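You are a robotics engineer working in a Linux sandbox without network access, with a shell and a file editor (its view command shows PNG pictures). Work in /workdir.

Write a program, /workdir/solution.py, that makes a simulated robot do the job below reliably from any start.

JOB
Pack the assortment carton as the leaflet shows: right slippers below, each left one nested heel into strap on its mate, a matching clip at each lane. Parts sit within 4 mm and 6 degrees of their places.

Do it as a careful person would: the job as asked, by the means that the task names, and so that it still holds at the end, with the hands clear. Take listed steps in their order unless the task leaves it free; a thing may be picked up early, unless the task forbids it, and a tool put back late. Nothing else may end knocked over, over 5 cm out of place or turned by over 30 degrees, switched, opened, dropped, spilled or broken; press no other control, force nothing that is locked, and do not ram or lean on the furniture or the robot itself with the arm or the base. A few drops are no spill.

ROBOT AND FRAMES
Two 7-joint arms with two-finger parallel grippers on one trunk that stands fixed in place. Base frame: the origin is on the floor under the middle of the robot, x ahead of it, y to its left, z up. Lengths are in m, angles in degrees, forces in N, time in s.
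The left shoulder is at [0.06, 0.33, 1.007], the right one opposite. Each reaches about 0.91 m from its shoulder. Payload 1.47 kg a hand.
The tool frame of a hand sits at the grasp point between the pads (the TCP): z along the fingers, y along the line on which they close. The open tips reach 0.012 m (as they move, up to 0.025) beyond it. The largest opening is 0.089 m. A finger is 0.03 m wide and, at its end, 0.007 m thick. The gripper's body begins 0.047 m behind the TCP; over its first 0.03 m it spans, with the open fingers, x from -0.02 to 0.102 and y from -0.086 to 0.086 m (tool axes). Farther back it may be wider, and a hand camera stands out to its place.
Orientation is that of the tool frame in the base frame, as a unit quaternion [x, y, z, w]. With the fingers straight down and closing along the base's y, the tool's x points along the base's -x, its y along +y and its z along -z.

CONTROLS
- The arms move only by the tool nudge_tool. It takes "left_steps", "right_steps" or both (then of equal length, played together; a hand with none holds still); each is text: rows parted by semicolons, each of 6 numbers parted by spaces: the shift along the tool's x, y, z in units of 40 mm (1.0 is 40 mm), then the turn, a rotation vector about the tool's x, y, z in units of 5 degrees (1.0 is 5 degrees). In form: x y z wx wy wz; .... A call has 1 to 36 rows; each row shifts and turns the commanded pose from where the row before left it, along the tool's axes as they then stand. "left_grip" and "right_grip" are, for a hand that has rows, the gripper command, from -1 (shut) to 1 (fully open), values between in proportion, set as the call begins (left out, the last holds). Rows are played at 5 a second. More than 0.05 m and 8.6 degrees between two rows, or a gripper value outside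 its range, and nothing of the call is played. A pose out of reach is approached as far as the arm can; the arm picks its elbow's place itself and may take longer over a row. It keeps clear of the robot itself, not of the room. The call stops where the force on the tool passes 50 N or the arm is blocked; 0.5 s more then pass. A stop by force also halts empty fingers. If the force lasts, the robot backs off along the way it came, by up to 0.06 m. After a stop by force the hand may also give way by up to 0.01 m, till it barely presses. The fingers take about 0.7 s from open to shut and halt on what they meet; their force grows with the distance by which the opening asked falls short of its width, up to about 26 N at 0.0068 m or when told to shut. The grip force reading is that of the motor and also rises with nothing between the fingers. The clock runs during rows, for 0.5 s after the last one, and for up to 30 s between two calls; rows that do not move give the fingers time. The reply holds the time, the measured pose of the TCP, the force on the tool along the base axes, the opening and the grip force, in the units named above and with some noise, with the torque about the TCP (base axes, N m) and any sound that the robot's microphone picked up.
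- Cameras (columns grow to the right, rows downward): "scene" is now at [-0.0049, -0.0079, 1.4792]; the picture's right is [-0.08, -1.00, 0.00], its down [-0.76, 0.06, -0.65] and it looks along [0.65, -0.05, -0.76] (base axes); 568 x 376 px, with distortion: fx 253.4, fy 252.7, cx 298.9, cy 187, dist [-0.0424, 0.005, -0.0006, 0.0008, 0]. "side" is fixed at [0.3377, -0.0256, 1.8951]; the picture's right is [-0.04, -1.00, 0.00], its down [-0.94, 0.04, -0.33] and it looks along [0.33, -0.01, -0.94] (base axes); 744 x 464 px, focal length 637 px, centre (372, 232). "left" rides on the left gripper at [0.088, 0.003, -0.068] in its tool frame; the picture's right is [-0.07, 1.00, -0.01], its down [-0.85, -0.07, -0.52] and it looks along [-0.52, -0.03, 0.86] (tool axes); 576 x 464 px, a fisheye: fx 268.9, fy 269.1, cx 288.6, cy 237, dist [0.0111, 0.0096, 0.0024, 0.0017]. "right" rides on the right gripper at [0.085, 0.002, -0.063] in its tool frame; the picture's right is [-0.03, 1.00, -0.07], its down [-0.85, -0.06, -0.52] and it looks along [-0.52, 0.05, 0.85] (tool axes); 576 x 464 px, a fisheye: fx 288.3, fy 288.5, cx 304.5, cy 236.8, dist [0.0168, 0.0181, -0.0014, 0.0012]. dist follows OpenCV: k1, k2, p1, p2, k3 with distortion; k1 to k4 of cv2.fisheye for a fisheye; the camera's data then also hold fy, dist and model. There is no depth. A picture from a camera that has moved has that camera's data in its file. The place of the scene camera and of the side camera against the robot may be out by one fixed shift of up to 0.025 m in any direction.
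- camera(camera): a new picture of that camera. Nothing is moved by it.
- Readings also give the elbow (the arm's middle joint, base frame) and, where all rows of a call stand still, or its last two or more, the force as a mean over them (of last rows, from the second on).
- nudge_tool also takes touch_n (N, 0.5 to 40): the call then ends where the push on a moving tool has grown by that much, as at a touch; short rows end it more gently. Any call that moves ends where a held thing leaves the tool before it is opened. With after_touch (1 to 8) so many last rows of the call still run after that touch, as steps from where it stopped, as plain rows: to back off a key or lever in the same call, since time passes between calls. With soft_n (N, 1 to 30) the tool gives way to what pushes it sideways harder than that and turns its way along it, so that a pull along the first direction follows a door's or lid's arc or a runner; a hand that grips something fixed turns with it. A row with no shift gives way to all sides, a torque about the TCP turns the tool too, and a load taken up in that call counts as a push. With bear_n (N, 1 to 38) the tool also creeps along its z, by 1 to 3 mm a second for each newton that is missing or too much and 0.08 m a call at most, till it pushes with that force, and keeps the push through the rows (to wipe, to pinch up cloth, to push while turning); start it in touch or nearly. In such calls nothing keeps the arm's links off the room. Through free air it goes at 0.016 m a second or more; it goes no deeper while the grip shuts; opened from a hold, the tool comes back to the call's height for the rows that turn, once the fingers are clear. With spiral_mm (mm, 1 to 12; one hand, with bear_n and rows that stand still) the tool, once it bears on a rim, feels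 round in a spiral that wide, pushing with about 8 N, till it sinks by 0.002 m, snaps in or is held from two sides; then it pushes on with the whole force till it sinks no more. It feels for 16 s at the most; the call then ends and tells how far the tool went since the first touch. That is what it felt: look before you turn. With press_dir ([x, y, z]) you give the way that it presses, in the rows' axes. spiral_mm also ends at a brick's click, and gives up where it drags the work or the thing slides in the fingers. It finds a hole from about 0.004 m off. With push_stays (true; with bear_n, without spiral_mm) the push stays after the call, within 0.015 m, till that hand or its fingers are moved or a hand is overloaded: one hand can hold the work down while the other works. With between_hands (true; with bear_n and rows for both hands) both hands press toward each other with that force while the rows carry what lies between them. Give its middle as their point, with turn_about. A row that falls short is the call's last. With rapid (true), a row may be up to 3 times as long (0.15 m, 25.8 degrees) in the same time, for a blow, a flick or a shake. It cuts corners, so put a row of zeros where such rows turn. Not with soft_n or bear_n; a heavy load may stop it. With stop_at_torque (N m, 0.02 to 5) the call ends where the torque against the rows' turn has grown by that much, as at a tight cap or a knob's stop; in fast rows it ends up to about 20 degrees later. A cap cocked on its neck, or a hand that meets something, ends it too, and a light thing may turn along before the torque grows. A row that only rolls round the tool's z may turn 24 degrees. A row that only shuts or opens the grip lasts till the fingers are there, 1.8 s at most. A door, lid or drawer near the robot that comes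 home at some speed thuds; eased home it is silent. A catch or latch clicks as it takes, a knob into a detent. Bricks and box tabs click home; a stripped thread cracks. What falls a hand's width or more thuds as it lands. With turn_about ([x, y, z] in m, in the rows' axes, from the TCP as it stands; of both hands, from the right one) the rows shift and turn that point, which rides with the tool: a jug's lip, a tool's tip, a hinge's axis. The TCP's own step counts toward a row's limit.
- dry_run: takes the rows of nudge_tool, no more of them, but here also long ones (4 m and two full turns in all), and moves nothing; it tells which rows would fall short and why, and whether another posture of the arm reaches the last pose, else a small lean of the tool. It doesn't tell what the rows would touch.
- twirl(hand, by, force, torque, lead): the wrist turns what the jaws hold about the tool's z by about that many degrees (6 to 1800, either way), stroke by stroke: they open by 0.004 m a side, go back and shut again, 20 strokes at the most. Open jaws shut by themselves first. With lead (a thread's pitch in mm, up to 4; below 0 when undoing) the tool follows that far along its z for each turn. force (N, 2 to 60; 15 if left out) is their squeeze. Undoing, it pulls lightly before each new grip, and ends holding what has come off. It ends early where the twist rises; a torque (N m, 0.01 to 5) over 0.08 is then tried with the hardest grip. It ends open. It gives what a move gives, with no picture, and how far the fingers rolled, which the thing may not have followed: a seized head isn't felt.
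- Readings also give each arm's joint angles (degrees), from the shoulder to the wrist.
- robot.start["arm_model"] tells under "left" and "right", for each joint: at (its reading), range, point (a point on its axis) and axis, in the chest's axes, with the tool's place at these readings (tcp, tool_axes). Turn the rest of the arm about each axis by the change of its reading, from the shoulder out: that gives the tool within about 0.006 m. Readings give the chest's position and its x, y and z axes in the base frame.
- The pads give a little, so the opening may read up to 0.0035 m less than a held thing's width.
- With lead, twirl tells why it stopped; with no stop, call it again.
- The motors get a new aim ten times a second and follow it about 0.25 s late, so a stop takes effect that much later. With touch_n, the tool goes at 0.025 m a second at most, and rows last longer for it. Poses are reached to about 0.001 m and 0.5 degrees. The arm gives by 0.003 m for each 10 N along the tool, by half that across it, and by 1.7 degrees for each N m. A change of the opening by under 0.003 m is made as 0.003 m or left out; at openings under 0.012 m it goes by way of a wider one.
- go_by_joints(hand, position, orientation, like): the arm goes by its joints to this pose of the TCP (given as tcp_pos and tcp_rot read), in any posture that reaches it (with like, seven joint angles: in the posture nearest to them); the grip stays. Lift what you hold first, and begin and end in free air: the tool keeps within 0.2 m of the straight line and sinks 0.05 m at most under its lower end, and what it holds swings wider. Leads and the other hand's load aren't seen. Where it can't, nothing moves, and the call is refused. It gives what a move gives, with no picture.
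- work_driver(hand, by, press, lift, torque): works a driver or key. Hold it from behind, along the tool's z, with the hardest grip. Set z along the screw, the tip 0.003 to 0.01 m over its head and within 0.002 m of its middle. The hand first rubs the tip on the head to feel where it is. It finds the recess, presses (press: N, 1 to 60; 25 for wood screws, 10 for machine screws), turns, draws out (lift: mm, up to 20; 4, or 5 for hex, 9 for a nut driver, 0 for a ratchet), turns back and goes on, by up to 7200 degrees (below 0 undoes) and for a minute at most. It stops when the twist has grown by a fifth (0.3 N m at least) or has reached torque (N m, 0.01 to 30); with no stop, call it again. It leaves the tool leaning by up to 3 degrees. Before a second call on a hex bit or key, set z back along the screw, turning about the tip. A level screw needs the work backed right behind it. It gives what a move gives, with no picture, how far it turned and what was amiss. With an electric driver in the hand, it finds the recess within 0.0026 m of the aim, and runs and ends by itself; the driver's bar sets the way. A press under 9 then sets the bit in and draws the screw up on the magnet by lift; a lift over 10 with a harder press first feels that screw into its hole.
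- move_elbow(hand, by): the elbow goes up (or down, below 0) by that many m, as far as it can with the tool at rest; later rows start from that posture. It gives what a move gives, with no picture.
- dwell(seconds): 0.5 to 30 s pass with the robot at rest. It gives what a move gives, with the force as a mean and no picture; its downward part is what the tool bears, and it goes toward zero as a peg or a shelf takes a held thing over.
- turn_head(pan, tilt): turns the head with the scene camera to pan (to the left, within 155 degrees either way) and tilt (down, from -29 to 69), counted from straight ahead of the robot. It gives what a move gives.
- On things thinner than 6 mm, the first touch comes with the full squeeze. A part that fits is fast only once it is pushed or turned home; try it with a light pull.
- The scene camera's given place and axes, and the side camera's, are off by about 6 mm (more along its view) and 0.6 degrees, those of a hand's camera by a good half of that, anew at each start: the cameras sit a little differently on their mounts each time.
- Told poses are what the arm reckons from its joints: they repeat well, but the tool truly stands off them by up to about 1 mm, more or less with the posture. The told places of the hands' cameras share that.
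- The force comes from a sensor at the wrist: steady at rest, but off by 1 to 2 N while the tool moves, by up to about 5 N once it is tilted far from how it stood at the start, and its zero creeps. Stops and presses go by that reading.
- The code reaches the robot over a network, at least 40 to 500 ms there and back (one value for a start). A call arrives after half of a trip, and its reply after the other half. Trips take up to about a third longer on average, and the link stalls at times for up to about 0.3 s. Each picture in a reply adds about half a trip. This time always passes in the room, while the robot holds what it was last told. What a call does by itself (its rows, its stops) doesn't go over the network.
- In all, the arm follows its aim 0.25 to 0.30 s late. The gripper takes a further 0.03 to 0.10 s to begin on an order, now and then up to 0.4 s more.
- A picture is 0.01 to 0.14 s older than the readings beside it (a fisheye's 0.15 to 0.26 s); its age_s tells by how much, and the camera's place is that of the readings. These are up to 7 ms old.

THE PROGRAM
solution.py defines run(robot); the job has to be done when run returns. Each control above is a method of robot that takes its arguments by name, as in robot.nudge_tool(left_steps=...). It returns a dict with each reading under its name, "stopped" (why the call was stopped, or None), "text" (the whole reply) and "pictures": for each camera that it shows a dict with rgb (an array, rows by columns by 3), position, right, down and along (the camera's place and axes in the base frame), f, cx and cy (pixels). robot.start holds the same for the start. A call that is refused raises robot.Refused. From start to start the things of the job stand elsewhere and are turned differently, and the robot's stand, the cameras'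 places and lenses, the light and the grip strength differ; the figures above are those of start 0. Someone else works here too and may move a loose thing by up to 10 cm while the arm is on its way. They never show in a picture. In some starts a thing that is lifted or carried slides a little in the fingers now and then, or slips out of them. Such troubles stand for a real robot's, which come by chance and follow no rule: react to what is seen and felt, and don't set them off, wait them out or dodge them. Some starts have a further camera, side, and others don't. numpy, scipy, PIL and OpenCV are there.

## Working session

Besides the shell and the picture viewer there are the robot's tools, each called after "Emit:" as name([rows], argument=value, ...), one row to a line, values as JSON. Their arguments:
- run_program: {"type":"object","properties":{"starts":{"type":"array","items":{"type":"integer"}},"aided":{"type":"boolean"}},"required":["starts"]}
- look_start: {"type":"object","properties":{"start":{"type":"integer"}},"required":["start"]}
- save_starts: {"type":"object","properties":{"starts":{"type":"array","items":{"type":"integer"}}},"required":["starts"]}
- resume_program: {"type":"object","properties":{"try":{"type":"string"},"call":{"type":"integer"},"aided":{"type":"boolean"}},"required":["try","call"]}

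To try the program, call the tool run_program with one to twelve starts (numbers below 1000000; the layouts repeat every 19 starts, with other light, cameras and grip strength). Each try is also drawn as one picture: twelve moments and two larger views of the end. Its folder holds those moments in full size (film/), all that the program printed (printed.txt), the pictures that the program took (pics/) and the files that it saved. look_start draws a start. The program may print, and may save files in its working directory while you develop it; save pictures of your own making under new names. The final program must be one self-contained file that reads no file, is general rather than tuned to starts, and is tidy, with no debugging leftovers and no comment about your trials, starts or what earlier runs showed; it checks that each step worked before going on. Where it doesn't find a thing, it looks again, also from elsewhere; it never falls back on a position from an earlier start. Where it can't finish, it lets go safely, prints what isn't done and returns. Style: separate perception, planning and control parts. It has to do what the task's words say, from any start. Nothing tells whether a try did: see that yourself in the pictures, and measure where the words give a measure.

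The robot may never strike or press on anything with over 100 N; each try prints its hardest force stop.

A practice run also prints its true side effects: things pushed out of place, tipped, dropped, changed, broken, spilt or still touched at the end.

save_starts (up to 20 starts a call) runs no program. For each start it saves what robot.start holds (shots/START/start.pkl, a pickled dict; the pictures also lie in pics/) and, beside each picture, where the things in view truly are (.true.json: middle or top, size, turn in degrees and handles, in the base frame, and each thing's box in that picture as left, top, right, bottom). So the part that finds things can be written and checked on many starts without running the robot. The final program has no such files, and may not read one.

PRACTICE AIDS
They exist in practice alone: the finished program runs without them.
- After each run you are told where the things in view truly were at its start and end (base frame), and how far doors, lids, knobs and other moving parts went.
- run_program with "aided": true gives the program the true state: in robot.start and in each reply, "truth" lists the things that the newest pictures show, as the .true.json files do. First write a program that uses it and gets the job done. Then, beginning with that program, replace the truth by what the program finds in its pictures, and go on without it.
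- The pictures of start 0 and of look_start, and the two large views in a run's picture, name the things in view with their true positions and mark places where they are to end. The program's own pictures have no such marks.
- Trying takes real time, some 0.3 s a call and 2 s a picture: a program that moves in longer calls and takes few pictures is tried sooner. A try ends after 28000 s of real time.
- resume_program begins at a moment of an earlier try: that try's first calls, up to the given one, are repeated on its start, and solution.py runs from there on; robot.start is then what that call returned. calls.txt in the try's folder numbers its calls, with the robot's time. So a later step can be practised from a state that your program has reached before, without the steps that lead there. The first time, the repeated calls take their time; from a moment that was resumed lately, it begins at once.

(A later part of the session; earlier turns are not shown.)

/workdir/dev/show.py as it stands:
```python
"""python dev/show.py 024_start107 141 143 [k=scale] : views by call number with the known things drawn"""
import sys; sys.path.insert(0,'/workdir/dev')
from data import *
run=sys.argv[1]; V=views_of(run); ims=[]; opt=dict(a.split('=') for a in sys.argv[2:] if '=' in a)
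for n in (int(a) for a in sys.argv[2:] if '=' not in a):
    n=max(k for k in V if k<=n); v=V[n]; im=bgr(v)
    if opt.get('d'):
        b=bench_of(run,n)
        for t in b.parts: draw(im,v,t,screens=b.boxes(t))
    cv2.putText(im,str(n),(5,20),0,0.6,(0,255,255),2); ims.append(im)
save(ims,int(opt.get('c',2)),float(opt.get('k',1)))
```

```bash
cd /workdir && ./seg 030_start117 288 320 400 | grep -v "carton " | head -40; python dev/show.py 030_start117 292 294 296 298 300 302 c=3 k=0.9; cat src/30_find.py
```

```text
288|763 SABOTAGE divider [646 14 897]
290|766 TROUBLE the part has slipped out of the fingers
290|766 == left divider
299|788 cands divider
0.45 [101 266 45] t39 T[-184.1 -106.4 84.2] y-10.6 t91
0.42 [90 257 74] t43 T[-162.2 -95.4 107.8] y-6.1 t91
0.34 [-43 115 7] t19X T[-19.5 -28.5 27.9] y0.1 t91
305|814 cands divider
0.44 [97 265 46] t39 T[-179 -104.9 87.1] y-10.1 t91
0.28 [-30 123 69] t19 T[-13.1 -27.9 -34.4] y0.1 t91
0.25 [-80 120 77] t20X T[13 -26 -43.3] y-5.2 t91
312|842 cands divider
0.43 [-25 254 9] t63 T[-59.8 -38.4 151 ] y-10.4 t91
0.39 [99 280 6] t54 T[-183.7 -55.5 146 ] y-10.1 t91
0.38 [-24 255 -4] t8X T[-46.8 -153.8 58 ] y-7.3 t91


def overlap(a, b):
    """Whether two things would stand in each other."""
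    return any(box.distance(a.spine).min() < min(a.shape.size) / 4 + 2 for box in b.boxes())


def slid_into_place(thing, views, screens):
    """A long thin thing matches nearly as well when it is off along its length, so all such places are tried."""
    places = [thing.moved(thing.pose @ Pose(X * by)) for by in range(-100, 101, 8)]
    places.sort(key=lambda place: -match_of(place, views, screens))
    return best_of(fit(place, views, ON_LEVEL, screens)[0] for place in [thing] + places[:2])


def find_things(shapes, views, low, high, floors, scale, others, tries):
    """Things of these shapes that stand upright on one of the floor heights between `low` and `high`, best first."""
    shape, guesses, fits = shapes[0], [], []
    cell = 1.5 if shape is CLIP else 2.0 if shape.lit else 3.0
    margin = shape.size.max() * 0.55
    screens = [box for thing in others for box in thing.boxes()]
    for floor in floors:
        chart = Chart(views, vec(*low) - margin, vec(*high) + margin, floor + shape.plan[0][0, 2] * scale, cell)
        guesses += chart.search(shape, scale, 12 * tries, cell * 0.8)
    kept = []
    for guess in ranked(guesses):
        if len(kept) < tries and not any(overlap(guess, thing) for thing in others + kept):
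            kept.append(guess)
    for guess in kept:
        poses = [Pose(np.r_[guess.pose.p[:2], floor], yaw=guess.pose.yaw + yaw)
                 for yaw in range(0, shape.period, 180) for floor in floors]
        thing = best_of(fit(Thing(kind, pose, scale), views, ON_LEVEL, screens)[0] for kind in shapes for pose in poses)
        fits.append(slid_into_place(thing, views, screens) if shape is DIVIDER and thing.match > 0.3 else thing)
    found = []
    for thing in ranked(fits):
        if not any(overlap(thing, other) for other in others + found):
            found.append(thing)
    return found


def attitudes(shape, step):
    """Rotations that lay the shape in all ways, so finely that none of its points jumps by more than the step."""
    long = np.argmax(shape.size)
    swing = min(22.5, np.degrees(2 * step / shape.size[long]))
    period = 360 if shape in SLIPPERS else 180
    steepest = 20 if shape.lit else 90
    for pitch in np.linspace(-steepest, steepest, 2 * round(steepest / swing / 1.3) + 1):
        for yaw in np.linspace(0, period, int(period * cos(pitch) / swing) + 1, endpoint=False):
            for roll in np.arange(0, period, 22.5):
                yield turn(Z * yaw) @ turn((Y, X)[long] * pitch) @ turn((X, Y)[long] * roll)


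def guesses_in_any_pose(shape, scale, views, spot, floor):
    """Poses of all kinds, round the spot and up to a carton's height over the floor, that fit the views' edges."""
    cell, size = (1.6, 160) if shape is CLIP else (3.6, 144 if shape.lit else 108)
    low = spot[:2] - cell * size / 2
    levels = floor + np.arange(4, 125, 5.5 * cell)
    charts = np.array([[cv2.split(cv2.GaussianBlur(Chart([view], low, low + cell * (size - 0.5), level, cell).edges,
                                                   (0, 0), 1.0))[:2] for view in views] for level in levels])
    spectra, guesses = fft.rfft2(charts), []
    for R in attitudes(shape, 4.4 * cell):
        centred = Pose(R=R) @ Pose(-Z * shape.size[2] * scale / 2)
        gaps = levels - floor + Thing(shape, centred, scale).lowest
        possible = np.flatnonzero((gaps > -3 * cell) & (gaps < CARTON_SIZE[2] + 3 * cell))
        pose, kernels = centred.shifted(np.r_[spot[:2], np.clip(spot[2], *levels[possible[[0, -1]]])]), []
        for view in views:
            points, directions, _ = Thing(shape, pose, scale).edges(view.pose.p)
            rays = np.array([points, points + directions]) - view.pose.p
            here, ahead = view.pose.p - pose.p + rays * (pose.p[2] - view.pose.p[2]) / rays[..., 2:]
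            kernels.append(stencil(-here / cell, ahead - here, size))
        scores = fft.irfft2((spectra[possible] * fft.rfft2(np.array(kernels))).sum((1, 2)))
        level, *peak = np.unravel_index(np.argmax(scores), scores.shape)
        middle = np.r_[low + cell * vec(*peak), levels[possible][level]]
        guesses.append(Thing(shape, centred.shifted(middle), scale, scores.max()))
    return guesses


def distinct(things, count, distance=15, angle=25):
    """The best of the things, leaving out those that lie nearly like a better one."""
    kept = []
    for thing in ranked(things):
        if len(kept) < count and all(np.linalg.norm(thing.middle - other.middle) > distance
                                     or angle_of(thing.pose.R.T @ other.pose.R) > angle for other in kept):
            kept.append(thing)
    return kept


def find_in_any_pose(shape, scale, views, spot, floor):
    """The likeliest poses of a thing that may lie anyhow near the spot."""
    def fitted(thing):
        return fit(thing, views, ANY_POSE, reaches=(18, 15, 12, 9, 6, 4, 3, 2))[0]
    found = []
    for thing in distinct(map(fitted, distinct(guesses_in_any_pose(shape, scale, views, spot, floor), 40)), 4):
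        swings = np.minimum(20, 2000 / np.sqrt((shape.size ** 2).sum() - shape.size ** 2))
        for swing in np.concatenate([np.diag(swings) * share for share in (1, -1, 0.5, -0.5)]):
            thing = best_of([thing, fitted(thing.moved(thing.pose.turned(thing.pose.R @ swing, thing.middle)))])
        found.append(thing)
    return found


def slot_evidence(thing, views, screens):
    """Above zero if a clip's slot or an end piece's grooves show dark where they should, below zero if it is rolled
    over."""
    votes, weights = [0.0], [0.05]
    for view, side in itertools.product(views, (-1, 1)):
        if thing.shape is CLIP:
            face, beside, probes = X, 15 * Z, [(side * CLIP_SIZE[0] / 2, 0, z + 2.5) for z in range(6)]
        else:
            face, beside = Y, 12 * X
            probes = [(k * LANE_PITCH, side * END_PIECE_SIZE[1] / 2, z) for k in (-1, 0, 1) for z in range(8, 40, 5)]
        points = thing.pose(np.array([probes, probes + beside]) * thing.scale)
        shown, facing = view.shows(points, screens).all(0), side * face @ unit(thing.pose.inverse(view.pose.p))
        if facing > 0.3 and shown.sum() > 3:
            slot, plain = np.log(sample(view.image, view.project(points[:, shown])).mean((1, 2)) + 4)
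            votes.append(plain - slot if thing.shape is CLIP else side * (slot + 0.12 - plain))
            weights.append(facing)
    note('  votes', *['%.2f' % v for v in votes[1:]])  #dev
    return np.average(votes, weights=weights)


def chamfer_evidence(divider, view, screens):
    """Above zero if a close view of a divider's end shows the lower corner cut off, below zero if the upper one."""
    divider, _ = fit(divider, [view], ON_LEVEL, screens)
    end, face, _ = np.sign(divider.pose.inverse(view.pose.p))
    evidence = 0
    for level, inward in ((0, 1), (1, -1)):
        corner = DIVIDER_SIZE * (end / 2, face / 2, level)
        points = np.array([divider.at(*corner + depth * vec(-end, 0, inward)) for depth in (0.7, 3.5, -1)])
        tip, inside, outside = sample(view.image, view.project(points))
        vote = np.linalg.norm(tip - inside) - np.linalg.norm(tip - outside)
        note('  chamfer', level, '%.1f' % (inward * vote), view.shows(points, screens).all())  #dev
        evidence += inward * vote * view.shows(points, screens).all()
    return evidence


def tints_of(thing, views, screens=()):
    """The thing's tint in each view that shows it."""
    height = {CARTON: FLOOR, CLIP: 0.8 * CLIP_SIZE[2]}.get(thing.shape, FOOTBED)
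    spots = np.array([thing.at(*(thing.shape.size[:2] * share), height)
                      for share in itertools.product(np.linspace(-0.2, 0.2, 7), repeat=2)])
    shown = [(view, spots[view.shows(spots, screens)]) for view in views]
    return np.array([main_tint(sample(view.image, view.project(points))) - view.cast
                     for view, points in shown if len(points) > 15]).reshape(-1, 2)


def read_leaflet(view):
    """Finds the leaflet's picture of the packed carton from above.

    Returns the lanes' tints from left to right and the rays to the picture's corners, or None.
    """
    u, v = np.meshgrid(np.linspace(-1.2, 1.2, 720), np.linspace(-0.9, 0.9, 540))
    rays = np.dstack([u, v, np.ones_like(u)]) @ view.pose.R.T
    picture = sample(view.image, view.project(view.pose.p + rays))
    light = picture.min(-1)
    best, best_contrast = None, 0.25
    for share in (0.85, 0.7, 0.55):
        ink = cv2.morphologyEx((light < share * np.percentile(light, 92)).astype(np.uint8), cv2.MORPH_OPEN,
                               np.ones((5, 5)))
        for contour in cv2.findContours(ink, cv2.RETR_LIST, cv2.CHAIN_APPROX_SIMPLE)[0]:
            quad = np.float32([contour[np.argmax(contour[:, 0] @ way), 0]
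                               for way in ((-1, -1), (1, -1), (1, 1), (-1, 1))])
            area = cv2.contourArea(quad)
            if area < 1500 or abs(cv2.contourArea(contour) / area - 1) > 0.12:
                continue
            warp = cv2.getPerspectiveTransform(quad, np.float32([(0, 0), (100, 0), (100, 100), (0, 100)]))
            panel = cv2.warpPerspective(picture, warp, (100, 100))
            lanes = np.stack([panel[:, middle - 4:middle + 4] for middle in (13, 38, 62, 87)])
            profile = np.log(lanes.mean((2, 3)) + 4)
            straps = np.maximum(profile[:, 23:31].mean(1), profile[:, 69:77].mean(1))
            contrast = (profile[:, 40:60].mean(1) - straps).min()
            hues = np.array([main_tint(lane[40:60]) for lane in lanes]) - view.cast
            varied = min(np.linalg.norm(a - b) for a, b in itertools.combinations(hues, 2)) > 0.08
            if varied and contrast > best_contrast:
                best, best_contrast = (hues, unit(rays[tuple(quad.astype(int).T[::-1])])), contrast
    return best


def leaflet_box(eyes, corner_rays):
    """The room that the leaflet takes up, from where its lower right picture is seen to be."""
    across = np.eye(3) - np.einsum('vci,vcj->vcij', corner_rays, corner_rays)
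    a, b, c, d = np.linalg.solve(across.sum(0), np.einsum('vcij,vj->ci', across, eyes)[..., None])[..., 0]
    right = unit((b + c - a - d) * (1, 1, 0))
    normal = unit(np.cross(right, a + b - c - d))
    pose = Pose((a + b + c + d) / 4, np.c_[right, np.cross(normal, right), normal])
    return Box(pose, (-390, -75, -12), (68, 270, 2))


def refit(thing, views, screens, radius):
    """Fits a thing that may have shifted by about the radius on its level."""
    return best_of(fit(thing.moved(thing.pose.shifted(by)), views, ON_LEVEL, screens)[0] for by in around(radius))


def unlevelled(thing, views, screens):
    """The thing with its height and tilt set free, if they then change and it matches clearly better."""
    free, _ = fit(thing, views, ANY_POSE, screens, (10, 8, 6, 4, 3, 2, 2))
    changed = abs(free.middle - thing.middle)[2] > 3.5 or angle_of(free.pose.R.T @ thing.pose.R) > 4
    return free if changed and free.match > thing.match + (0.2 if thing.shape.lit else 0.07) else thing


def fit_held(thing, view, width):
    """The slipper in the fingers, where it is seen to be. It sags there, and is squeezed below its width."""
    hand, share = thing.pose.inverse @ view.hand, min(1, view.opening / width)
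    shapes = [thing.shape.squashed(share + more, hand(Z * 8) / thing.scale, hand.R[:, 1]) for more in (0, -0.02, 0.03)]
    sagged = best_of(fit(Thing(shape, thing.pose, thing.scale), [view], SAGGING, (), (12, 8, 6, 4, 3, 2),
                         thing.pose.R)[0] for shape in shapes)
    slid = unlevelled(sagged, [view], ())
    found = thing.moved(slid.pose)
    if slid is sagged:
        change = thing.pose.inverse @ sagged.pose
        if abs(change.p[0]) < 3 and abs(change.yaw) < 3:
            found.pose = thing.pose @ Pose(change.p * Z, turn(X * bearing(change.R[1:, 1])))
    found.match = slid.match
    return found


def around(radius):
    return [vec(0, 0, 0)] + [radius * toward(angle) for angle in range(0, 360, 60) if radius]


class Bench:
    """What is known of the carton, the leaflet and the parts."""

    def __init__(self, carton):
        self.carton, self.scale, self.table = carton, carton.scale, carton.pose.p[2]
        self.parts, self.leaflet, self.lane_tints = [], None, None
        self.missing = []  # parts that have to be found anew, each where it was last known to be
        self.spots = []    # where the table has borne parts
        self.blocked = []  # poses at which a hand has failed
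        x, y, _ = CARTON_SIZE / 2
        self.fixtures = [carton.box(*np.sort(vec(inner, (x + 15, y + 15, 14)) * (i, j, 1), axis=0))
                         for inner in ((x - 28, y, 0), (x, y - 28, 0))
                         for i, j in itertools.product((-1, 1), repeat=2)]  # the corner brackets; later the rack too

    def boxes(self, *but):
        return [box for thing in [self.carton] + self.parts if thing not in but for box in thing.boxes()]

    def local(self, point):
        """The point in the carton's frame, in the measures of a set of scale 1."""
        return self.carton.pose.inverse(point) / self.scale

    def area_of(self, thing):
        """0 in the carton, 1 to its left, -1 to its right."""
        where = self.local(thing.pose.p)[:2]
        return 0 if np.all(abs(where) < CARTON_SIZE[:2] / 2 + 4) else int(np.sign(where[1]))

    def on_table(self, point):
        """Whether the table is known to go on under this point."""
        return np.linalg.norm((self.spots - point)[:, :2], axis=1).min() < 100 and self.local(point)[0] > -165

    def take_leaflet(self, views):
        """Takes the lanes' colours from the leaflet, if two views agree on them. Things are paler than their print."""
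        reads = [(view.pose.p,) + read for view, read in zip(views, map(read_leaflet, views)) if read]
        for (eye_a, tints_a, rays_a), (eye_b, tints_b, rays_b) in itertools.combinations(reads, 2):
            if abs(tints_a - tints_b).max() < 0.08:
                printed = (tints_a + tints_b) / 2
                self.lane_tints = 0.75 * printed + 0.25 * printed.mean(0) + PRINT_SHIFT
                self.leaflet = leaflet_box(np.array([eye_a, eye_b]), np.array([rays_a, rays_b]))
                return True
        return False

    def lane_by_colour(self, thing, views, screens):
        """The lane whose colour the thing has, or None."""
        seen = tints_of(thing, views, screens)
        if not len(seen):
            return None
        misses = np.linalg.norm(self.lane_tints - np.median(seen, 0), axis=1)
        return int(np.argmin(misses)) if misses.min() < 0.22 else None

    def take_stock(self, views, area, low, high):
        """Replaces what is known of the parts in an area beside the carton by what the views show."""
        found = [thing for thing in self.parts if self.area_of(thing) != area]
        for shapes, floors, tries in (((END_PIECE,), [0], 4), ((DIVIDER,), [0, RACK_FLOOR], 5), (SLIPPERS, [0], 8),
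                                      ((CLIP,), [0], 10)):
            others = [self.carton] + found
            screens = [box for thing in others for box in thing.boxes()]
            floors = self.table + self.scale * vec(*floors)
            for thing in find_things(shapes, views, low, high, floors, self.scale, others, tries):
                if self.area_of(thing) != area or thing.match < SEEN or thing.shape is CLIP and self.at_fixture(thing):
                    continue
                if not thing.shape.lit:
                    thing.lane = self.lane_by_colour(thing, views, screens)
                beside = abs(self.local(thing.pose.p)[1]) > CARTON_SIZE[1] / 2 + 4
                if thing.lane is not None or thing.shape.lit and beside:
                    found.append(thing)
        self.parts = sorted_out(found)
        for part in self.parts:
            if self.area_of(part) == area:
                self.spots += [np.r_[point[:2], self.table] for point in part.spine[10::20]]
                if part.shape is DIVIDER and part.lowest > self.table + RACK_FLOOR / 2:
                    self.fixtures.append(part.box((-85, -13.5, -RACK_FLOOR), (85, 13.5, 15)))

    def track_carton(self, views, radius=0):
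        """Follows the carton, which has some play between its brackets, with all that is in it."""
        inside = [thing for thing in self.parts if self.area_of(thing) == 0]
        carton = refit(self.carton, views, self.boxes(self.carton), radius)
        note('carton', '%.2f' % carton.match, carton.pose.p - self.carton.pose.p, '%.2f' % (carton.pose.yaw - self.carton.pose.yaw))  #dev
        if carton.match > SEEN and np.linalg.norm(carton.pose.p - self.carton.pose.p) < 2 * radius + 3:
            for thing in inside:
                thing.pose = carton.pose @ self.carton.pose.inverse @ thing.pose
            self.carton.pose = carton.pose

    def track(self, part, views, radius=3):
        """Follows a part that should be about where it was. Returns whether it was found there."""
        screens, thin = self.boxes(part), part.shape is DIVIDER
        found = refit(part, views, screens, 0 if thin and not self.area_of(part) else radius)
        if thin and self.area_of(part):
            found = slid_into_place(found, views, screens)
        if len(views) > 1 and not thin:
            found = unlevelled(found, views, screens)
        note('track', name(part), '%.2f' % found.match, (found.middle - part.middle) @ part.pose.R, 't%.0f' % found.pose.tilt, versus(found, *views[::-1]))  #dev
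        if found.match < self.least_match(found):
            return False
        part.pose, part.match = found.pose, found.match
        return True

    def review(self, fallen, views):
        """Follows the parts on the table that a fallen part may have struck."""
        for part in self.parts[:]:
            if self.area_of(part) and part.box().distance(fallen.spine).min() < 60 and not self.track(part, views):
                self.mislay(part)

    def least_match(self, thing):
        """Card shows only faintly against the carton."""
        return FAINT if thing.shape.lit and not self.area_of(thing) else SEEN

    def at_fixture(self, thing):
        return any(box.distance(thing.pose.p) < 4 for box in self.fixtures)

    def has_room(self, thing):
        """Whether the thing would be above the table and in front of the leaflet, and is none of the known things."""
        spine, solids = thing.spine, self.carton.boxes() + [part.boxes()[0] for part in self.parts]
        return (spine[:, 2].min() > self.table - 5 and not self.leaflet.hides(self.carton.at(0, 0, 300), thing.middle, 8)
                and all(box.distance(spine).min() > 1 for box in solids)
                and all(part.box().distance(spine).max() > 5 for part in self.parts if part.shape is thing.shape))

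    def candidates(self, guess, views, radius):
        """Where a missing part may be, in any pose, within the radius of the place that is guessed."""
        shape, spot = guess.shape, guess.middle
        alike = [thing for thing in [self.carton] + self.parts if thing.lane == guess.lane]
        singled = [view.singling_out(0 if shape.lit else self.lane_tints[guess.lane], alike) for view in views]
        found = find_in_any_pose(shape, self.scale, singled, spot, self.table) + [refit(guess, views, self.boxes(), 3)]
        if shape.lit:
            floors = self.table + self.scale * vec(0, RACK_FLOOR)
            found += find_things((shape,), views, spot[:2] - 130, spot[:2] + 130, floors, self.scale, alike, 4)
        for thing in found:
            thing.lane = guess.lane
            if shape is END_PIECE and thing.pose.tilt > 15 and thing.pose.R[:, 0] @ guess.pose.R[:, 0] < 0:
                thing.pose = thing.rolled_over(Y).pose  # it looks alike end for end, but a fall doesn't turn it so
            if shape is DIVIDER and thing.pose.tilt > 90:
                thing.pose = thing.rolled_over(X).pose
        note('cands', name(guess), *['\n %.2f %s t%.0f%s %s' % (t.match, self.local(t.middle).round(), t.pose.tilt, ' X'[not self.has_room(t)], versus(t, *views)) for t in distinct(found, 3)])  #dev
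        return ranked(thing for thing in found if thing.match > FAINT and self.has_room(thing)
                      and np.linalg.norm((thing.middle - spot)[:2]) < radius)

    def settled(self, thing, views):
        """The thing fitted freely, or flat on what bears it if it is nearly so."""
        thing, _ = fit(thing, views, ANY_POSE, self.boxes(), (4, 3, 2, 2))
        up = max(thing.pose.R.T[2:] if thing.shape in SLIPPERS else np.r_[thing.pose.R.T, -thing.pose.R.T], key=Z.dot)
        level = thing.moved(thing.pose.turned(np.degrees(np.cross(up, Z)), thing.middle))
        floors = [0, RACK_FLOOR * (thing.shape is DIVIDER)] if self.area_of(thing) else [FLOOR]
        miss = min(self.scale * vec(*floors) + self.table - level.lowest, key=abs)
        if arccos(up[2]) > 5 or abs(miss) > 3.5:
            return thing
        return fit(level.moved(level.pose.shifted(Z * miss)), views, ON_LEVEL, self.boxes())[0]

    def confirmed(self, thing, views):
        """The thing as it is seen to lie, or None if it doesn't stand this closer test."""
        screens = self.boxes()
        thing = self.settled(thing, views)
        if thing.shape is CLIP or thing.shape is END_PIECE and thing.pose.tilt > 15:
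            evidence = slot_evidence(thing, views, screens)
            if thing.shape is CLIP and abs(evidence) < 0.1:
                return None
            if evidence < 0:
                thing = self.settled(thing.rolled_over(X), views)
        elif thing.shape in SLIPPERS:
            mate = Thing(SLIPPERS[thing.shape is RIGHT_SLIPPER], thing.pose, self.scale)
            if self.settled(mate, views).match > thing.match + 0.05:
                return None
        note('confirm', name(thing), '%.2f' % thing.match, self.local(thing.middle).round(), thing.pose.R[2].round(2), 'y%.0f' % thing.pose.yaw, versus(thing, *views), self.lane_by_colour(thing, views, screens))  #dev
        coloured = thing.shape.lit or self.lane_by_colour(thing, views, screens) == thing.lane
        return thing if coloured and thing.match > self.least_match(thing) + 0.15 * (thing.shape is CLIP) else None

    def mislay(self, part):
        if part in self.parts:
            self.parts.remove(part)
            self.missing.append(part)


def sorted_out(things):
    """Keeps the best matches of as many things as a set has."""
    kept = []
    for thing in ranked(things):
        alike = sum(other.shape is thing.shape and other.lane == thing.lane for other in kept)
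        if alike < {END_PIECE: 2, DIVIDER: 3}.get(thing.shape, 1):
            kept.append(thing)
    return kept
```

View /workdir/v/a.png

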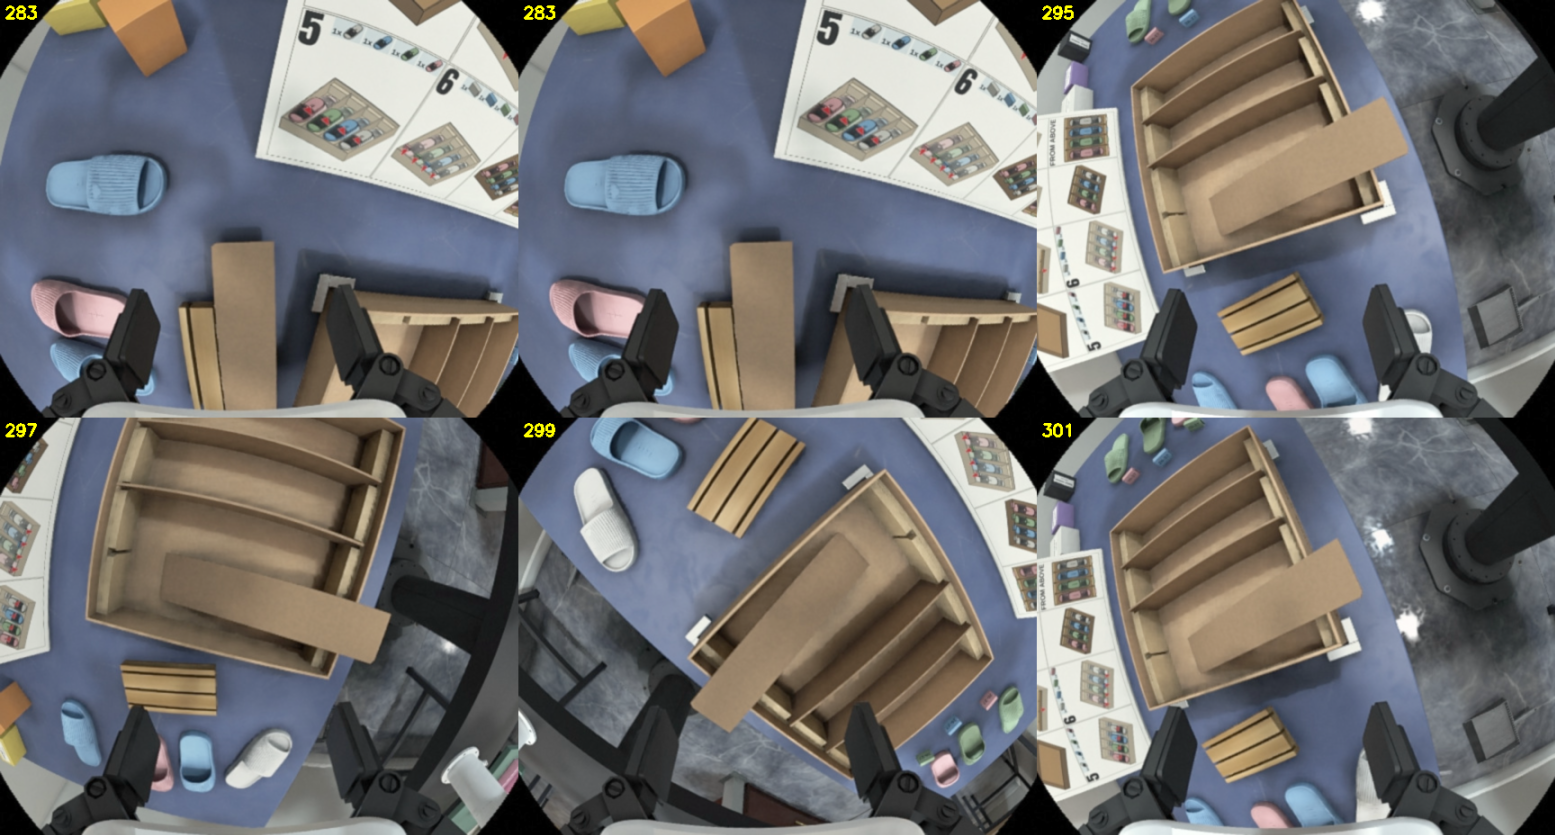

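```bash
cd /workdir && sed -n 121,141p runs/030_start120/calls.txt | cut -c1-200; cat src/20_view.py src/25_fit.py; cat dev/data.py | head -70
```

```text
121 317.8 s nudge_tool
122 321.2 s nudge_tool
123 321.4 s camera
124 328.5 s nudge_tool
125 328.6 s camera
126 332.4 s nudge_tool
127 336.5 s nudge_tool
128 338.5 s nudge_tool
129 340.4 s nudge_tool
130 342.3 s nudge_tool
131 346.8 s nudge_tool
132 348.7 s nudge_tool
133 352.0 s nudge_tool
134 352.8 s nudge_tool
135 353.7 s nudge_tool
136 354.5 s nudge_tool
137 360.8 s nudge_tool
138 364.4 s nudge_tool
139 365.6 s dwell
140 369.0 s nudge_tool
141 372.0 s go_by_joints


# ======================================================================================================
# Perception
# ======================================================================================================

SEEN, FAINT = 0.45, 0.33        # the least matches at which a thing counts as seen, and as possibly seen
PRINT_SHIFT = vec(-0.03, 0.04)  # the tint of a thing against that of its print on the leaflet's warm paper


def sample(image, pixels, how=cv2.INTER_LINEAR):
    grid = pixels.astype(np.float32).reshape(-1, pixels.shape[-2], 2)
    return cv2.remap(image, grid, None, how, borderMode=cv2.BORDER_REPLICATE).reshape(*pixels.shape[:-1], -1)


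def tints(colours):
    """Colours without their brightness: the logarithms of red and of blue against green."""
    logs = np.log(colours + 4)
    return logs[..., ::2] - logs[..., 1:2]


def main_tint(colours):
    return np.median(tints(colours).reshape(-1, 2), axis=0)


class View:
    """One picture of a hand's fisheye camera, with the pose and opening of the hand that took it."""

    def __init__(self, picture, hand, opening):
        axes = np.array([picture['right'], picture['down'], picture['along']], float).T
        self.told = Pose(1000 * vec(*picture['position']), Rotation.from_matrix(axes).as_matrix())
        self.pose, self.hand, self.opening = self.told, hand, opening
        self.cast = np.zeros(2)
        self.focal = vec(picture['f'], picture['fy'])
        self.centre = vec(picture['cx'], picture['cy']) - 0.5
        self.lens = np.r_[picture['dist'][3::-1], 1.0]
        self.image = cv2.GaussianBlur(np.asarray(picture['rgb'], np.float32), (0, 0), 0.6)
        self.weight = np.ones(self.image.shape[:2], np.float32)

    def singling_out(self, tint, others):
        """The view with little weight on edges that lie away from this tint or belong to the other things."""
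        view = copy.copy(self)
        miss = np.linalg.norm(tints(self.image) - self.cast - tint, axis=-1)
        alike = cv2.erode(np.exp(-(miss / 0.2) ** 4).astype(np.float32), np.ones((3, 3)))
        explained = np.zeros_like(alike)
        for thing in others:
            for pixel in self.project(thing.outline(self.pose.p)).round().astype(int):
                cv2.circle(explained, tuple(pixel.tolist()), 3, 0.8, -1)
        view.weight = cv2.dilate(alike, np.ones((11, 11))) * (1 - explained)
        return view

    def corrected(self, mount_error):
        view = copy.copy(self)
        view.pose = self.told @ mount_error
        return view

    def project(self, points):
        q = (points - self.pose.p) @ self.pose.R
        radius = np.hypot(q[..., 0], q[..., 1]) + 1e-9
        angle = np.arctan2(radius, q[..., 2])
        return q[..., :2] * (angle * np.polyval(self.lens, angle ** 2) / radius)[..., None] * self.focal + self.centre

    def shows(self, points, screens=()):
        """Whether each point is in the picture, hidden neither by the hand nor by one of the boxes."""
        pixels = self.project(points)
        size = vec(*self.image.shape[1::-1])
        seen = np.all((pixels > 6) & (pixels < size - 7), -1) & (np.linalg.norm(pixels - size / 2, axis=-1) < 300)
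        for box in hand_boxes(self.hand, self.opening) + list(screens):
            seen &= ~box.hides(self.pose.p, points, 1.0)
        return seen


def hand_boxes(hand, opening):
    """Fingers, knuckles, links and palm of a hand."""
    tip, inner = finger_reach(opening), opening / 2
    boxes = [Box(hand, (-32, -54, -130), (32, 54, -45))]
    for side in (Pose(), Pose(yaw=180)):
        boxes += [Box(hand @ side, (-15, inner, tip - 42), (15, inner + 7, tip)),
                  Box(hand @ side, (-8, inner, tip - 42), (8, inner + 13, tip - 5)),
                  Box(hand @ side, (-17, inner, tip - 54), (17, inner + 19, tip - 36)),
                  Box(hand @ side, (-17, 0, -50), (17, inner + 46, tip - 50))]
    return boxes


def freedom(shift=(0, 0, 0), turns=(0, 0, 0), percent=0, mount_shift=0, mount_turn=0):
    """The spreads of what a fit may change. The last is the blur that widens light faces."""
    return np.r_[shift, turns, percent, [mount_shift] * 3, [mount_turn] * 3, 0.2]


ON_LEVEL = freedom((20, 20, 0.1), (0, 0, 10))
ANY_POSE = freedom((20, 20, 10), (10, 10, 10))
SAGGING = freedom((1, 1, 1), (3, 0, 1))
ANY_SIZE = freedom((20, 20, 20), (0, 0, 10), 5)
WITH_MOUNT = freedom((20, 20, 20), (0, 0, 10), 5, 4, 0.6)
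MOUNT_ONLY = freedom(mount_shift=4, mount_turn=0.6)


def nearest_edges(view, points, directions, lit, reach):
    """Looks across each projected edge point for the best edge within `reach` pixels.

    Returns the normals in the picture, the edges' offsets along them and the edges' strengths (0 to 1).
    """
    pixels = view.project(points)
    along = unit(view.project(points + directions) - pixels)
    normals = along[:, ::-1] * (1, -1)
    offsets = np.arange(-reach - 1, reach + 1.1, 0.5)
    lines = pixels[:, None] + offsets[:, None] * normals[:, None]
    colours = sample(view.image, np.stack([lines + k * along[:, None] for k in (-1, 0, 1)]), cv2.INTER_CUBIC).mean(0)
    change = colours[:, 2:] - colours[:, :-2]
    hue_change = change - change.mean(-1, keepdims=True)
    slope = np.where(lit[:, None], change @ vec(1.6, 0.6, -0.8), np.linalg.norm(change + 1.5 * hue_change, axis=-1))
    slope /= 1 + colours.mean((1, 2))[:, None] / 100
    before, here, after, offsets = slope[:, :-2], slope[:, 1:-1], slope[:, 2:], offsets[2:-2]
    peaks = np.where((here > before) & (here >= after), np.maximum(here, 0), 0)
    peaks *= sample(view.weight, lines[:, 2:-2])[..., 0] ** 2
    best = np.arange(len(points)), np.argmax(peaks * np.exp(-0.7 * (offsets / reach) ** 2), axis=1)
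    fraction = (before[best] - after[best]) / np.minimum(before[best] - 2 * here[best] + after[best], -1e-6)
    return normals, offsets[best[1]] + 0.25 * np.clip(fraction, -1, 1), peaks[best] ** 2 / (peaks[best] ** 2 + 16)


def edge_evidence(thing, view, screens, reach):
    points, directions, lit = thing.edges(view.pose.p)
    seen = view.shows(points, screens)
    if seen.sum() < 5:
        return None
    return (points[seen], lit[seen]) + nearest_edges(view, points[seen], directions[seen], lit[seen], reach)


def match_of(thing, views, screens=()):
    """The share of the thing's visible edges that the pictures confirm."""
    votes = [np.zeros(10)]
    for view in views:
        evidence = edge_evidence(thing, view, screens, 3)
        if evidence:
            points, _, _, offsets, strengths = evidence
            tolerance = np.hypot(0.6, 0.5 * view.focal[0] / np.linalg.norm(points - view.pose.p, axis=1))
            votes.append(strengths * np.exp(-0.5 * (offsets / tolerance) ** 2))
    return np.concatenate(votes).mean()


def fit(thing, views, spread, screens=(), reaches=(6, 4, 3, 2, 2), axes=np.eye(3)):
    """Moves the thing along and about the axes until its edges lie on those of the pictures.

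    Returns the thing and the views; these have changed if the spread lets the camera's mount change.
    """
    free = np.flatnonzero(spread)
    total = np.zeros(len(free))
    thing, views = copy.copy(thing), [copy.copy(view) for view in views]
    for reach in reaches:
        rows, errors, weights = [], [], []
        pivot = thing.middle
        for view in views:
            evidence = edge_evidence(thing, view, screens, reach)
            if not evidence:
                continue
            points, lit, normals, offsets, strengths = evidence
            gain = ((view.project(points + 0.1 * np.eye(3)[:, None]) - view.project(points)) * normals).sum(-1).T * 10
            rows.append(np.c_[gain @ axes, np.radians(np.cross(points - pivot, gain)) @ axes,
                              ((points - pivot) * gain).sum(1) / 100, -gain @ view.pose.R,
                              -np.radians(np.cross(points - view.pose.p, gain)) @ view.pose.R, lit][:, free])
            errors.append(offsets)
            weights.append(strengths)
        if not rows:
            break
        rows, errors, weights = np.concatenate(rows), np.concatenate(errors), np.concatenate(weights)
        step = np.zeros(len(free))
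        for width in reach * vec(0.8, 0.5, 0.3, 0.2, 0.2):
            weighted = rows.T * weights / (1 + ((errors - rows @ step) / width) ** 2) ** 2
            step = np.linalg.solve(weighted @ rows + np.diag(spread[free] ** -2.0),
                                   weighted @ errors - total / spread[free] ** 2)
        total[:-1] += step[:-1]
        change = np.zeros(len(spread))
        change[free] = step
        thing.pose = thing.pose.shifted((thing.pose.p - pivot) * change[6] / 100)
        thing.pose = thing.pose.turned(axes @ change[3:6], pivot).shifted(axes @ change[:3])
        thing.scale *= 1 + change[6] / 100
        for view in views:
            view.pose = view.pose @ Pose(change[7:10], turn(change[10:13]))
    thing.match = match_of(thing, views, screens)
    return thing, views


def stencil(cells, directions, size, lit=False):
    """Two grids that, laid over two layers of a chart, tell how well it shows edges at these cells."""
    dx, dy = unit(directions[:, :2]).T
    near = np.floor(cells[:, :2]).astype(int) + np.array(list(itertools.product((0, 1), repeat=2)))[:, None]
    shares = (1 - abs(near - cells[:, :2])).prod(-1) / len(cells)
    index = (near % size @ (size, 1)).ravel()
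    return np.float32([np.bincount(index, (shares * weights).ravel(), size ** 2).reshape(size, size)
                       for weights in ((-dy, dx) if lit else (dy ** 2 - dx ** 2, -2 * dx * dy))])


class Chart:
    """A level grid over a stretch of the table, on which the pictures' edges are laid over each other."""

    def __init__(self, views, low, high, height, cell):
        self.low, self.cell, self.height = vec(*low), cell, height
        x, y = np.meshgrid(*(np.arange(a, b, cell) for a, b in zip(low, high)), indexing='ij')
        points = np.stack([x, y, np.full_like(x, height)], -1)
        edges, count = 0, 0.3
        for view in views:
            seen = cv2.resize(view.shows(points[::4, ::4]).astype(np.float32), x.shape[::-1])[..., None] > 0.99
            pixels = view.project(points)
            picture = cv2.GaussianBlur(sample(view.image, pixels), (0, 0), 0.6)
            grey = picture.mean(-1, keepdims=True)
            gx, gy = np.gradient(picture + 1.5 * (picture - grey), axis=(0, 1)) / (1 + grey / 100)
            lines = np.dstack([(gx ** 2 - gy ** 2).sum(-1), 2 * (gx * gy).sum(-1)])
            lines /= (gx ** 2 + gy ** 2).sum(-1, keepdims=True) + 80
            light = np.dstack([gx[..., 0], gy[..., 0]])
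            light /= np.sqrt((light ** 2).sum(-1, keepdims=True) + 30)
            edges = edges + seen * sample(view.weight, pixels) * np.dstack([lines, light])
            count = count + seen
        self.edges = (edges / count).astype(np.float32)

    def search(self, shape, scale, count, blur, yaws=None):
        """The places where the shape's plan fits best."""
        points, directions = shape.plan
        radius = np.linalg.norm(points[:, :2], axis=1).max() * scale
        if yaws is None:
            yaws = np.arange(0, shape.period, min(10, np.degrees(1.6 * max(blur, self.cell) / radius)))
        layers = cv2.split(cv2.GaussianBlur(self.edges, (0, 0), blur / self.cell))[2 * shape.lit:][:2]
        half = int(radius / self.cell) + 2
        best, best_yaw = np.full(layers[0].shape, -1, np.float32), np.zeros(layers[0].shape)
        for yaw in yaws:
            R = turn(Z * yaw)
            kernels = stencil(points @ R.T * scale / self.cell + half, directions @ R.T, 2 * half + 1, shape.lit)
            score = sum(cv2.filter2D(layer, -1, kernel, borderType=cv2.BORDER_CONSTANT)
                        for layer, kernel in zip(layers, kernels))
            best_yaw[score > best] = yaw
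            best = np.maximum(best, score)
        peaks = np.argwhere((best == cv2.dilate(best, np.ones((7, 7)))) & (best > 0.05))
        peaks = peaks[np.argsort(-best[tuple(peaks.T)])[:count]]
        return [Thing(shape, Pose(np.r_[self.low + peak * self.cell, self.height - points[0, 2] * scale],
                                  yaw=best_yaw[tuple(peak)]), scale, best[tuple(peak)]) for peak in peaks]


def ranked(things):
    return sorted(things, key=lambda thing: -thing.match)


def best_of(things):
    return ranked(things)[0]


def find_carton(views):
    """The carton, of unknown size and at an unknown height, and the error in the mount of the views' camera."""
    guesses = []
    for rim in np.arange(770, 845, 8):
        chart = Chart(views, (420, -380), (1000, 330), rim, 3.0)
        for scale in (0.94, 0.97, 1.0, 1.03, 1.06):
            guesses += chart.search(plain_block(CARTON_SIZE), scale, 2, 3.0, np.arange(-16, 17, 2))
    fits = []
    for guess in ranked(guesses)[:8]:
        carton, _ = fit(Thing(CARTON, guess.pose, guess.scale), views, ANY_SIZE, reaches=(6, 5))
        fits.append(fit(carton, views, WITH_MOUNT, reaches=(5, 4, 3, 3, 2, 2)))
    carton, views = max(fits, key=lambda found: found[0].match)
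    return carton, views[0].told.inverse @ views[0].pose
import sys,pickle,glob,json; sys.path.insert(0,'/workdir/dev')
from mont import mont
for f in sorted(glob.glob('/workdir/src/*.py')): exec(compile(open(f).read(),f,'exec'))
from lay import things
np.set_printoptions(suppress=True,linewidth=200,precision=2)
STARTS=[2,11,18,1,12,14,17]
def data(n):
    D=pickle.load(open(f'/workdir/runs/012_start{n}/data.pkl','rb'))
    return {k:[View(p,Pose(a,b),w) for p,a,b,w in v] for k,v in D.items()}
def bgr(v,g=0.8): return np.ascontiguousarray((255*(np.clip(v.image,0,255)[...,::-1]/255)**g).astype(np.uint8))
def save(ims,cols,scale=1,name='a'): cv2.imwrite(f'/workdir/v/{name}.png',mont(ims,cols,scale))
def draw(im,v,t,col=(0,0,255),screens=(),k=1):
    P,_,_=t.shape.edges(t.pose.inverse(v.pose.p)/t.scale); P=t.pose(P*t.scale); P=P[v.shows(P,screens)]
    for q in v.project(P): cv2.circle(im,tuple((((q+.5)*k-.5)*16).astype(int)),8,col,-1,cv2.LINE_AA,4)
def rv(R): return Rotation.from_matrix(R).as_rotvec(degrees=True)
def cal(n):
    C=pickle.load(open('/workdir/dev/cal.pkl','rb')); D=data(n)
    return {s:Thing(CARTON,Pose(*C[n,s][:2]),C[n,s][2]) for s in ('left','right') if (n,s) in C},{k:[v.corrected(Pose(*C[n,k[0]][3:])) for v in V] for k,V in D.items() if (n,k[0]) in C}
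def crop(v,ts,c=None,r=150,k=2,screens=(),g=.8):
    im=cv2.resize(bgr(v,g),None,fx=k,fy=k,interpolation=cv2.INTER_CUBIC)
    for t in ts: draw(im,v,t,k=k,screens=screens)
    q=v.project(ts[0].at(0,0,ts[0].shape.size[2]*.7) if c is None else c)*k
    return cv2.getRectSubPix(im,(int(2*r*k),int(2*r*k)),tuple(np.round(q)+.5))
NAMES={END_PIECE:'piece',DIVIDER:'divider',RIGHT_SLIPPER:'right-foot',LEFT_SLIPPER:'left-foot',CLIP:'clip'}
def judge(f,T):
    key='slipper' if 'foot' in NAMES[f.shape] else NAMES[f.shape]; c=f.at(0,0,f.shape.size[2]/2)
    t=min([t for t in T if key in t['name']],key=lambda t:np.linalg.norm(vec(*t['centre'])*1e3-c),default=None)
    if t is None or np.linalg.norm(vec(*t['centre'])*1e3-c)>25: return None,'?%.2f(%d,%d)'%(f.match,c[0],c[1])
    e=(c-vec(*t['centre'])*1e3)@f.pose.R
    return t,'%.2f[%.1f %.1f %.1f|%.1f]%s'%(f.match,*e,wrap(f.pose.yaw-t['yaw'],f.shape.period),'' if NAMES[f.shape] in t['name'] else 'FOOT')
exec(open('/workdir/dev/spy.py').read().replace("open('log.txt', 'w')","sys.stdout"))

def views_of(run):
    f=open(glob.glob(f'/workdir/runs/{run}/views.pkl')[0],'rb'); V={}
    while True:
        try: n,p,a,b,w,c,d,cast,truth,load=pickle.load(f)
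        except Exception: return V
        p['rgb']=cv2.imdecode(p['rgb'],1); v=View(p,Pose(a,b),w); v.cast,v.truth,v.number,v.load=cast,truth,n,load and thaw_thing(load); V[n]=v.corrected(Pose(c,d))
def bench_of(run,n):
    S=pickle.load(open(f'/workdir/runs/{run}/state.pkl','rb'))['snaps']; S=S[max(k for k in S if k<=n)]
    b=Bench(thaw_thing(S['carton'])); b.parts=[thaw_thing(f) for f in S['parts']]; b.lane_tints=S['tints'] if run>'026' else .75*S['tints']+.25*S['tints'].mean(0)+PRINT_SHIFT; p,R,lo,hi=S['leaflet']; b.leaflet=Box(Pose(p,R),lo,hi); thaw_more(b,S); return b
```

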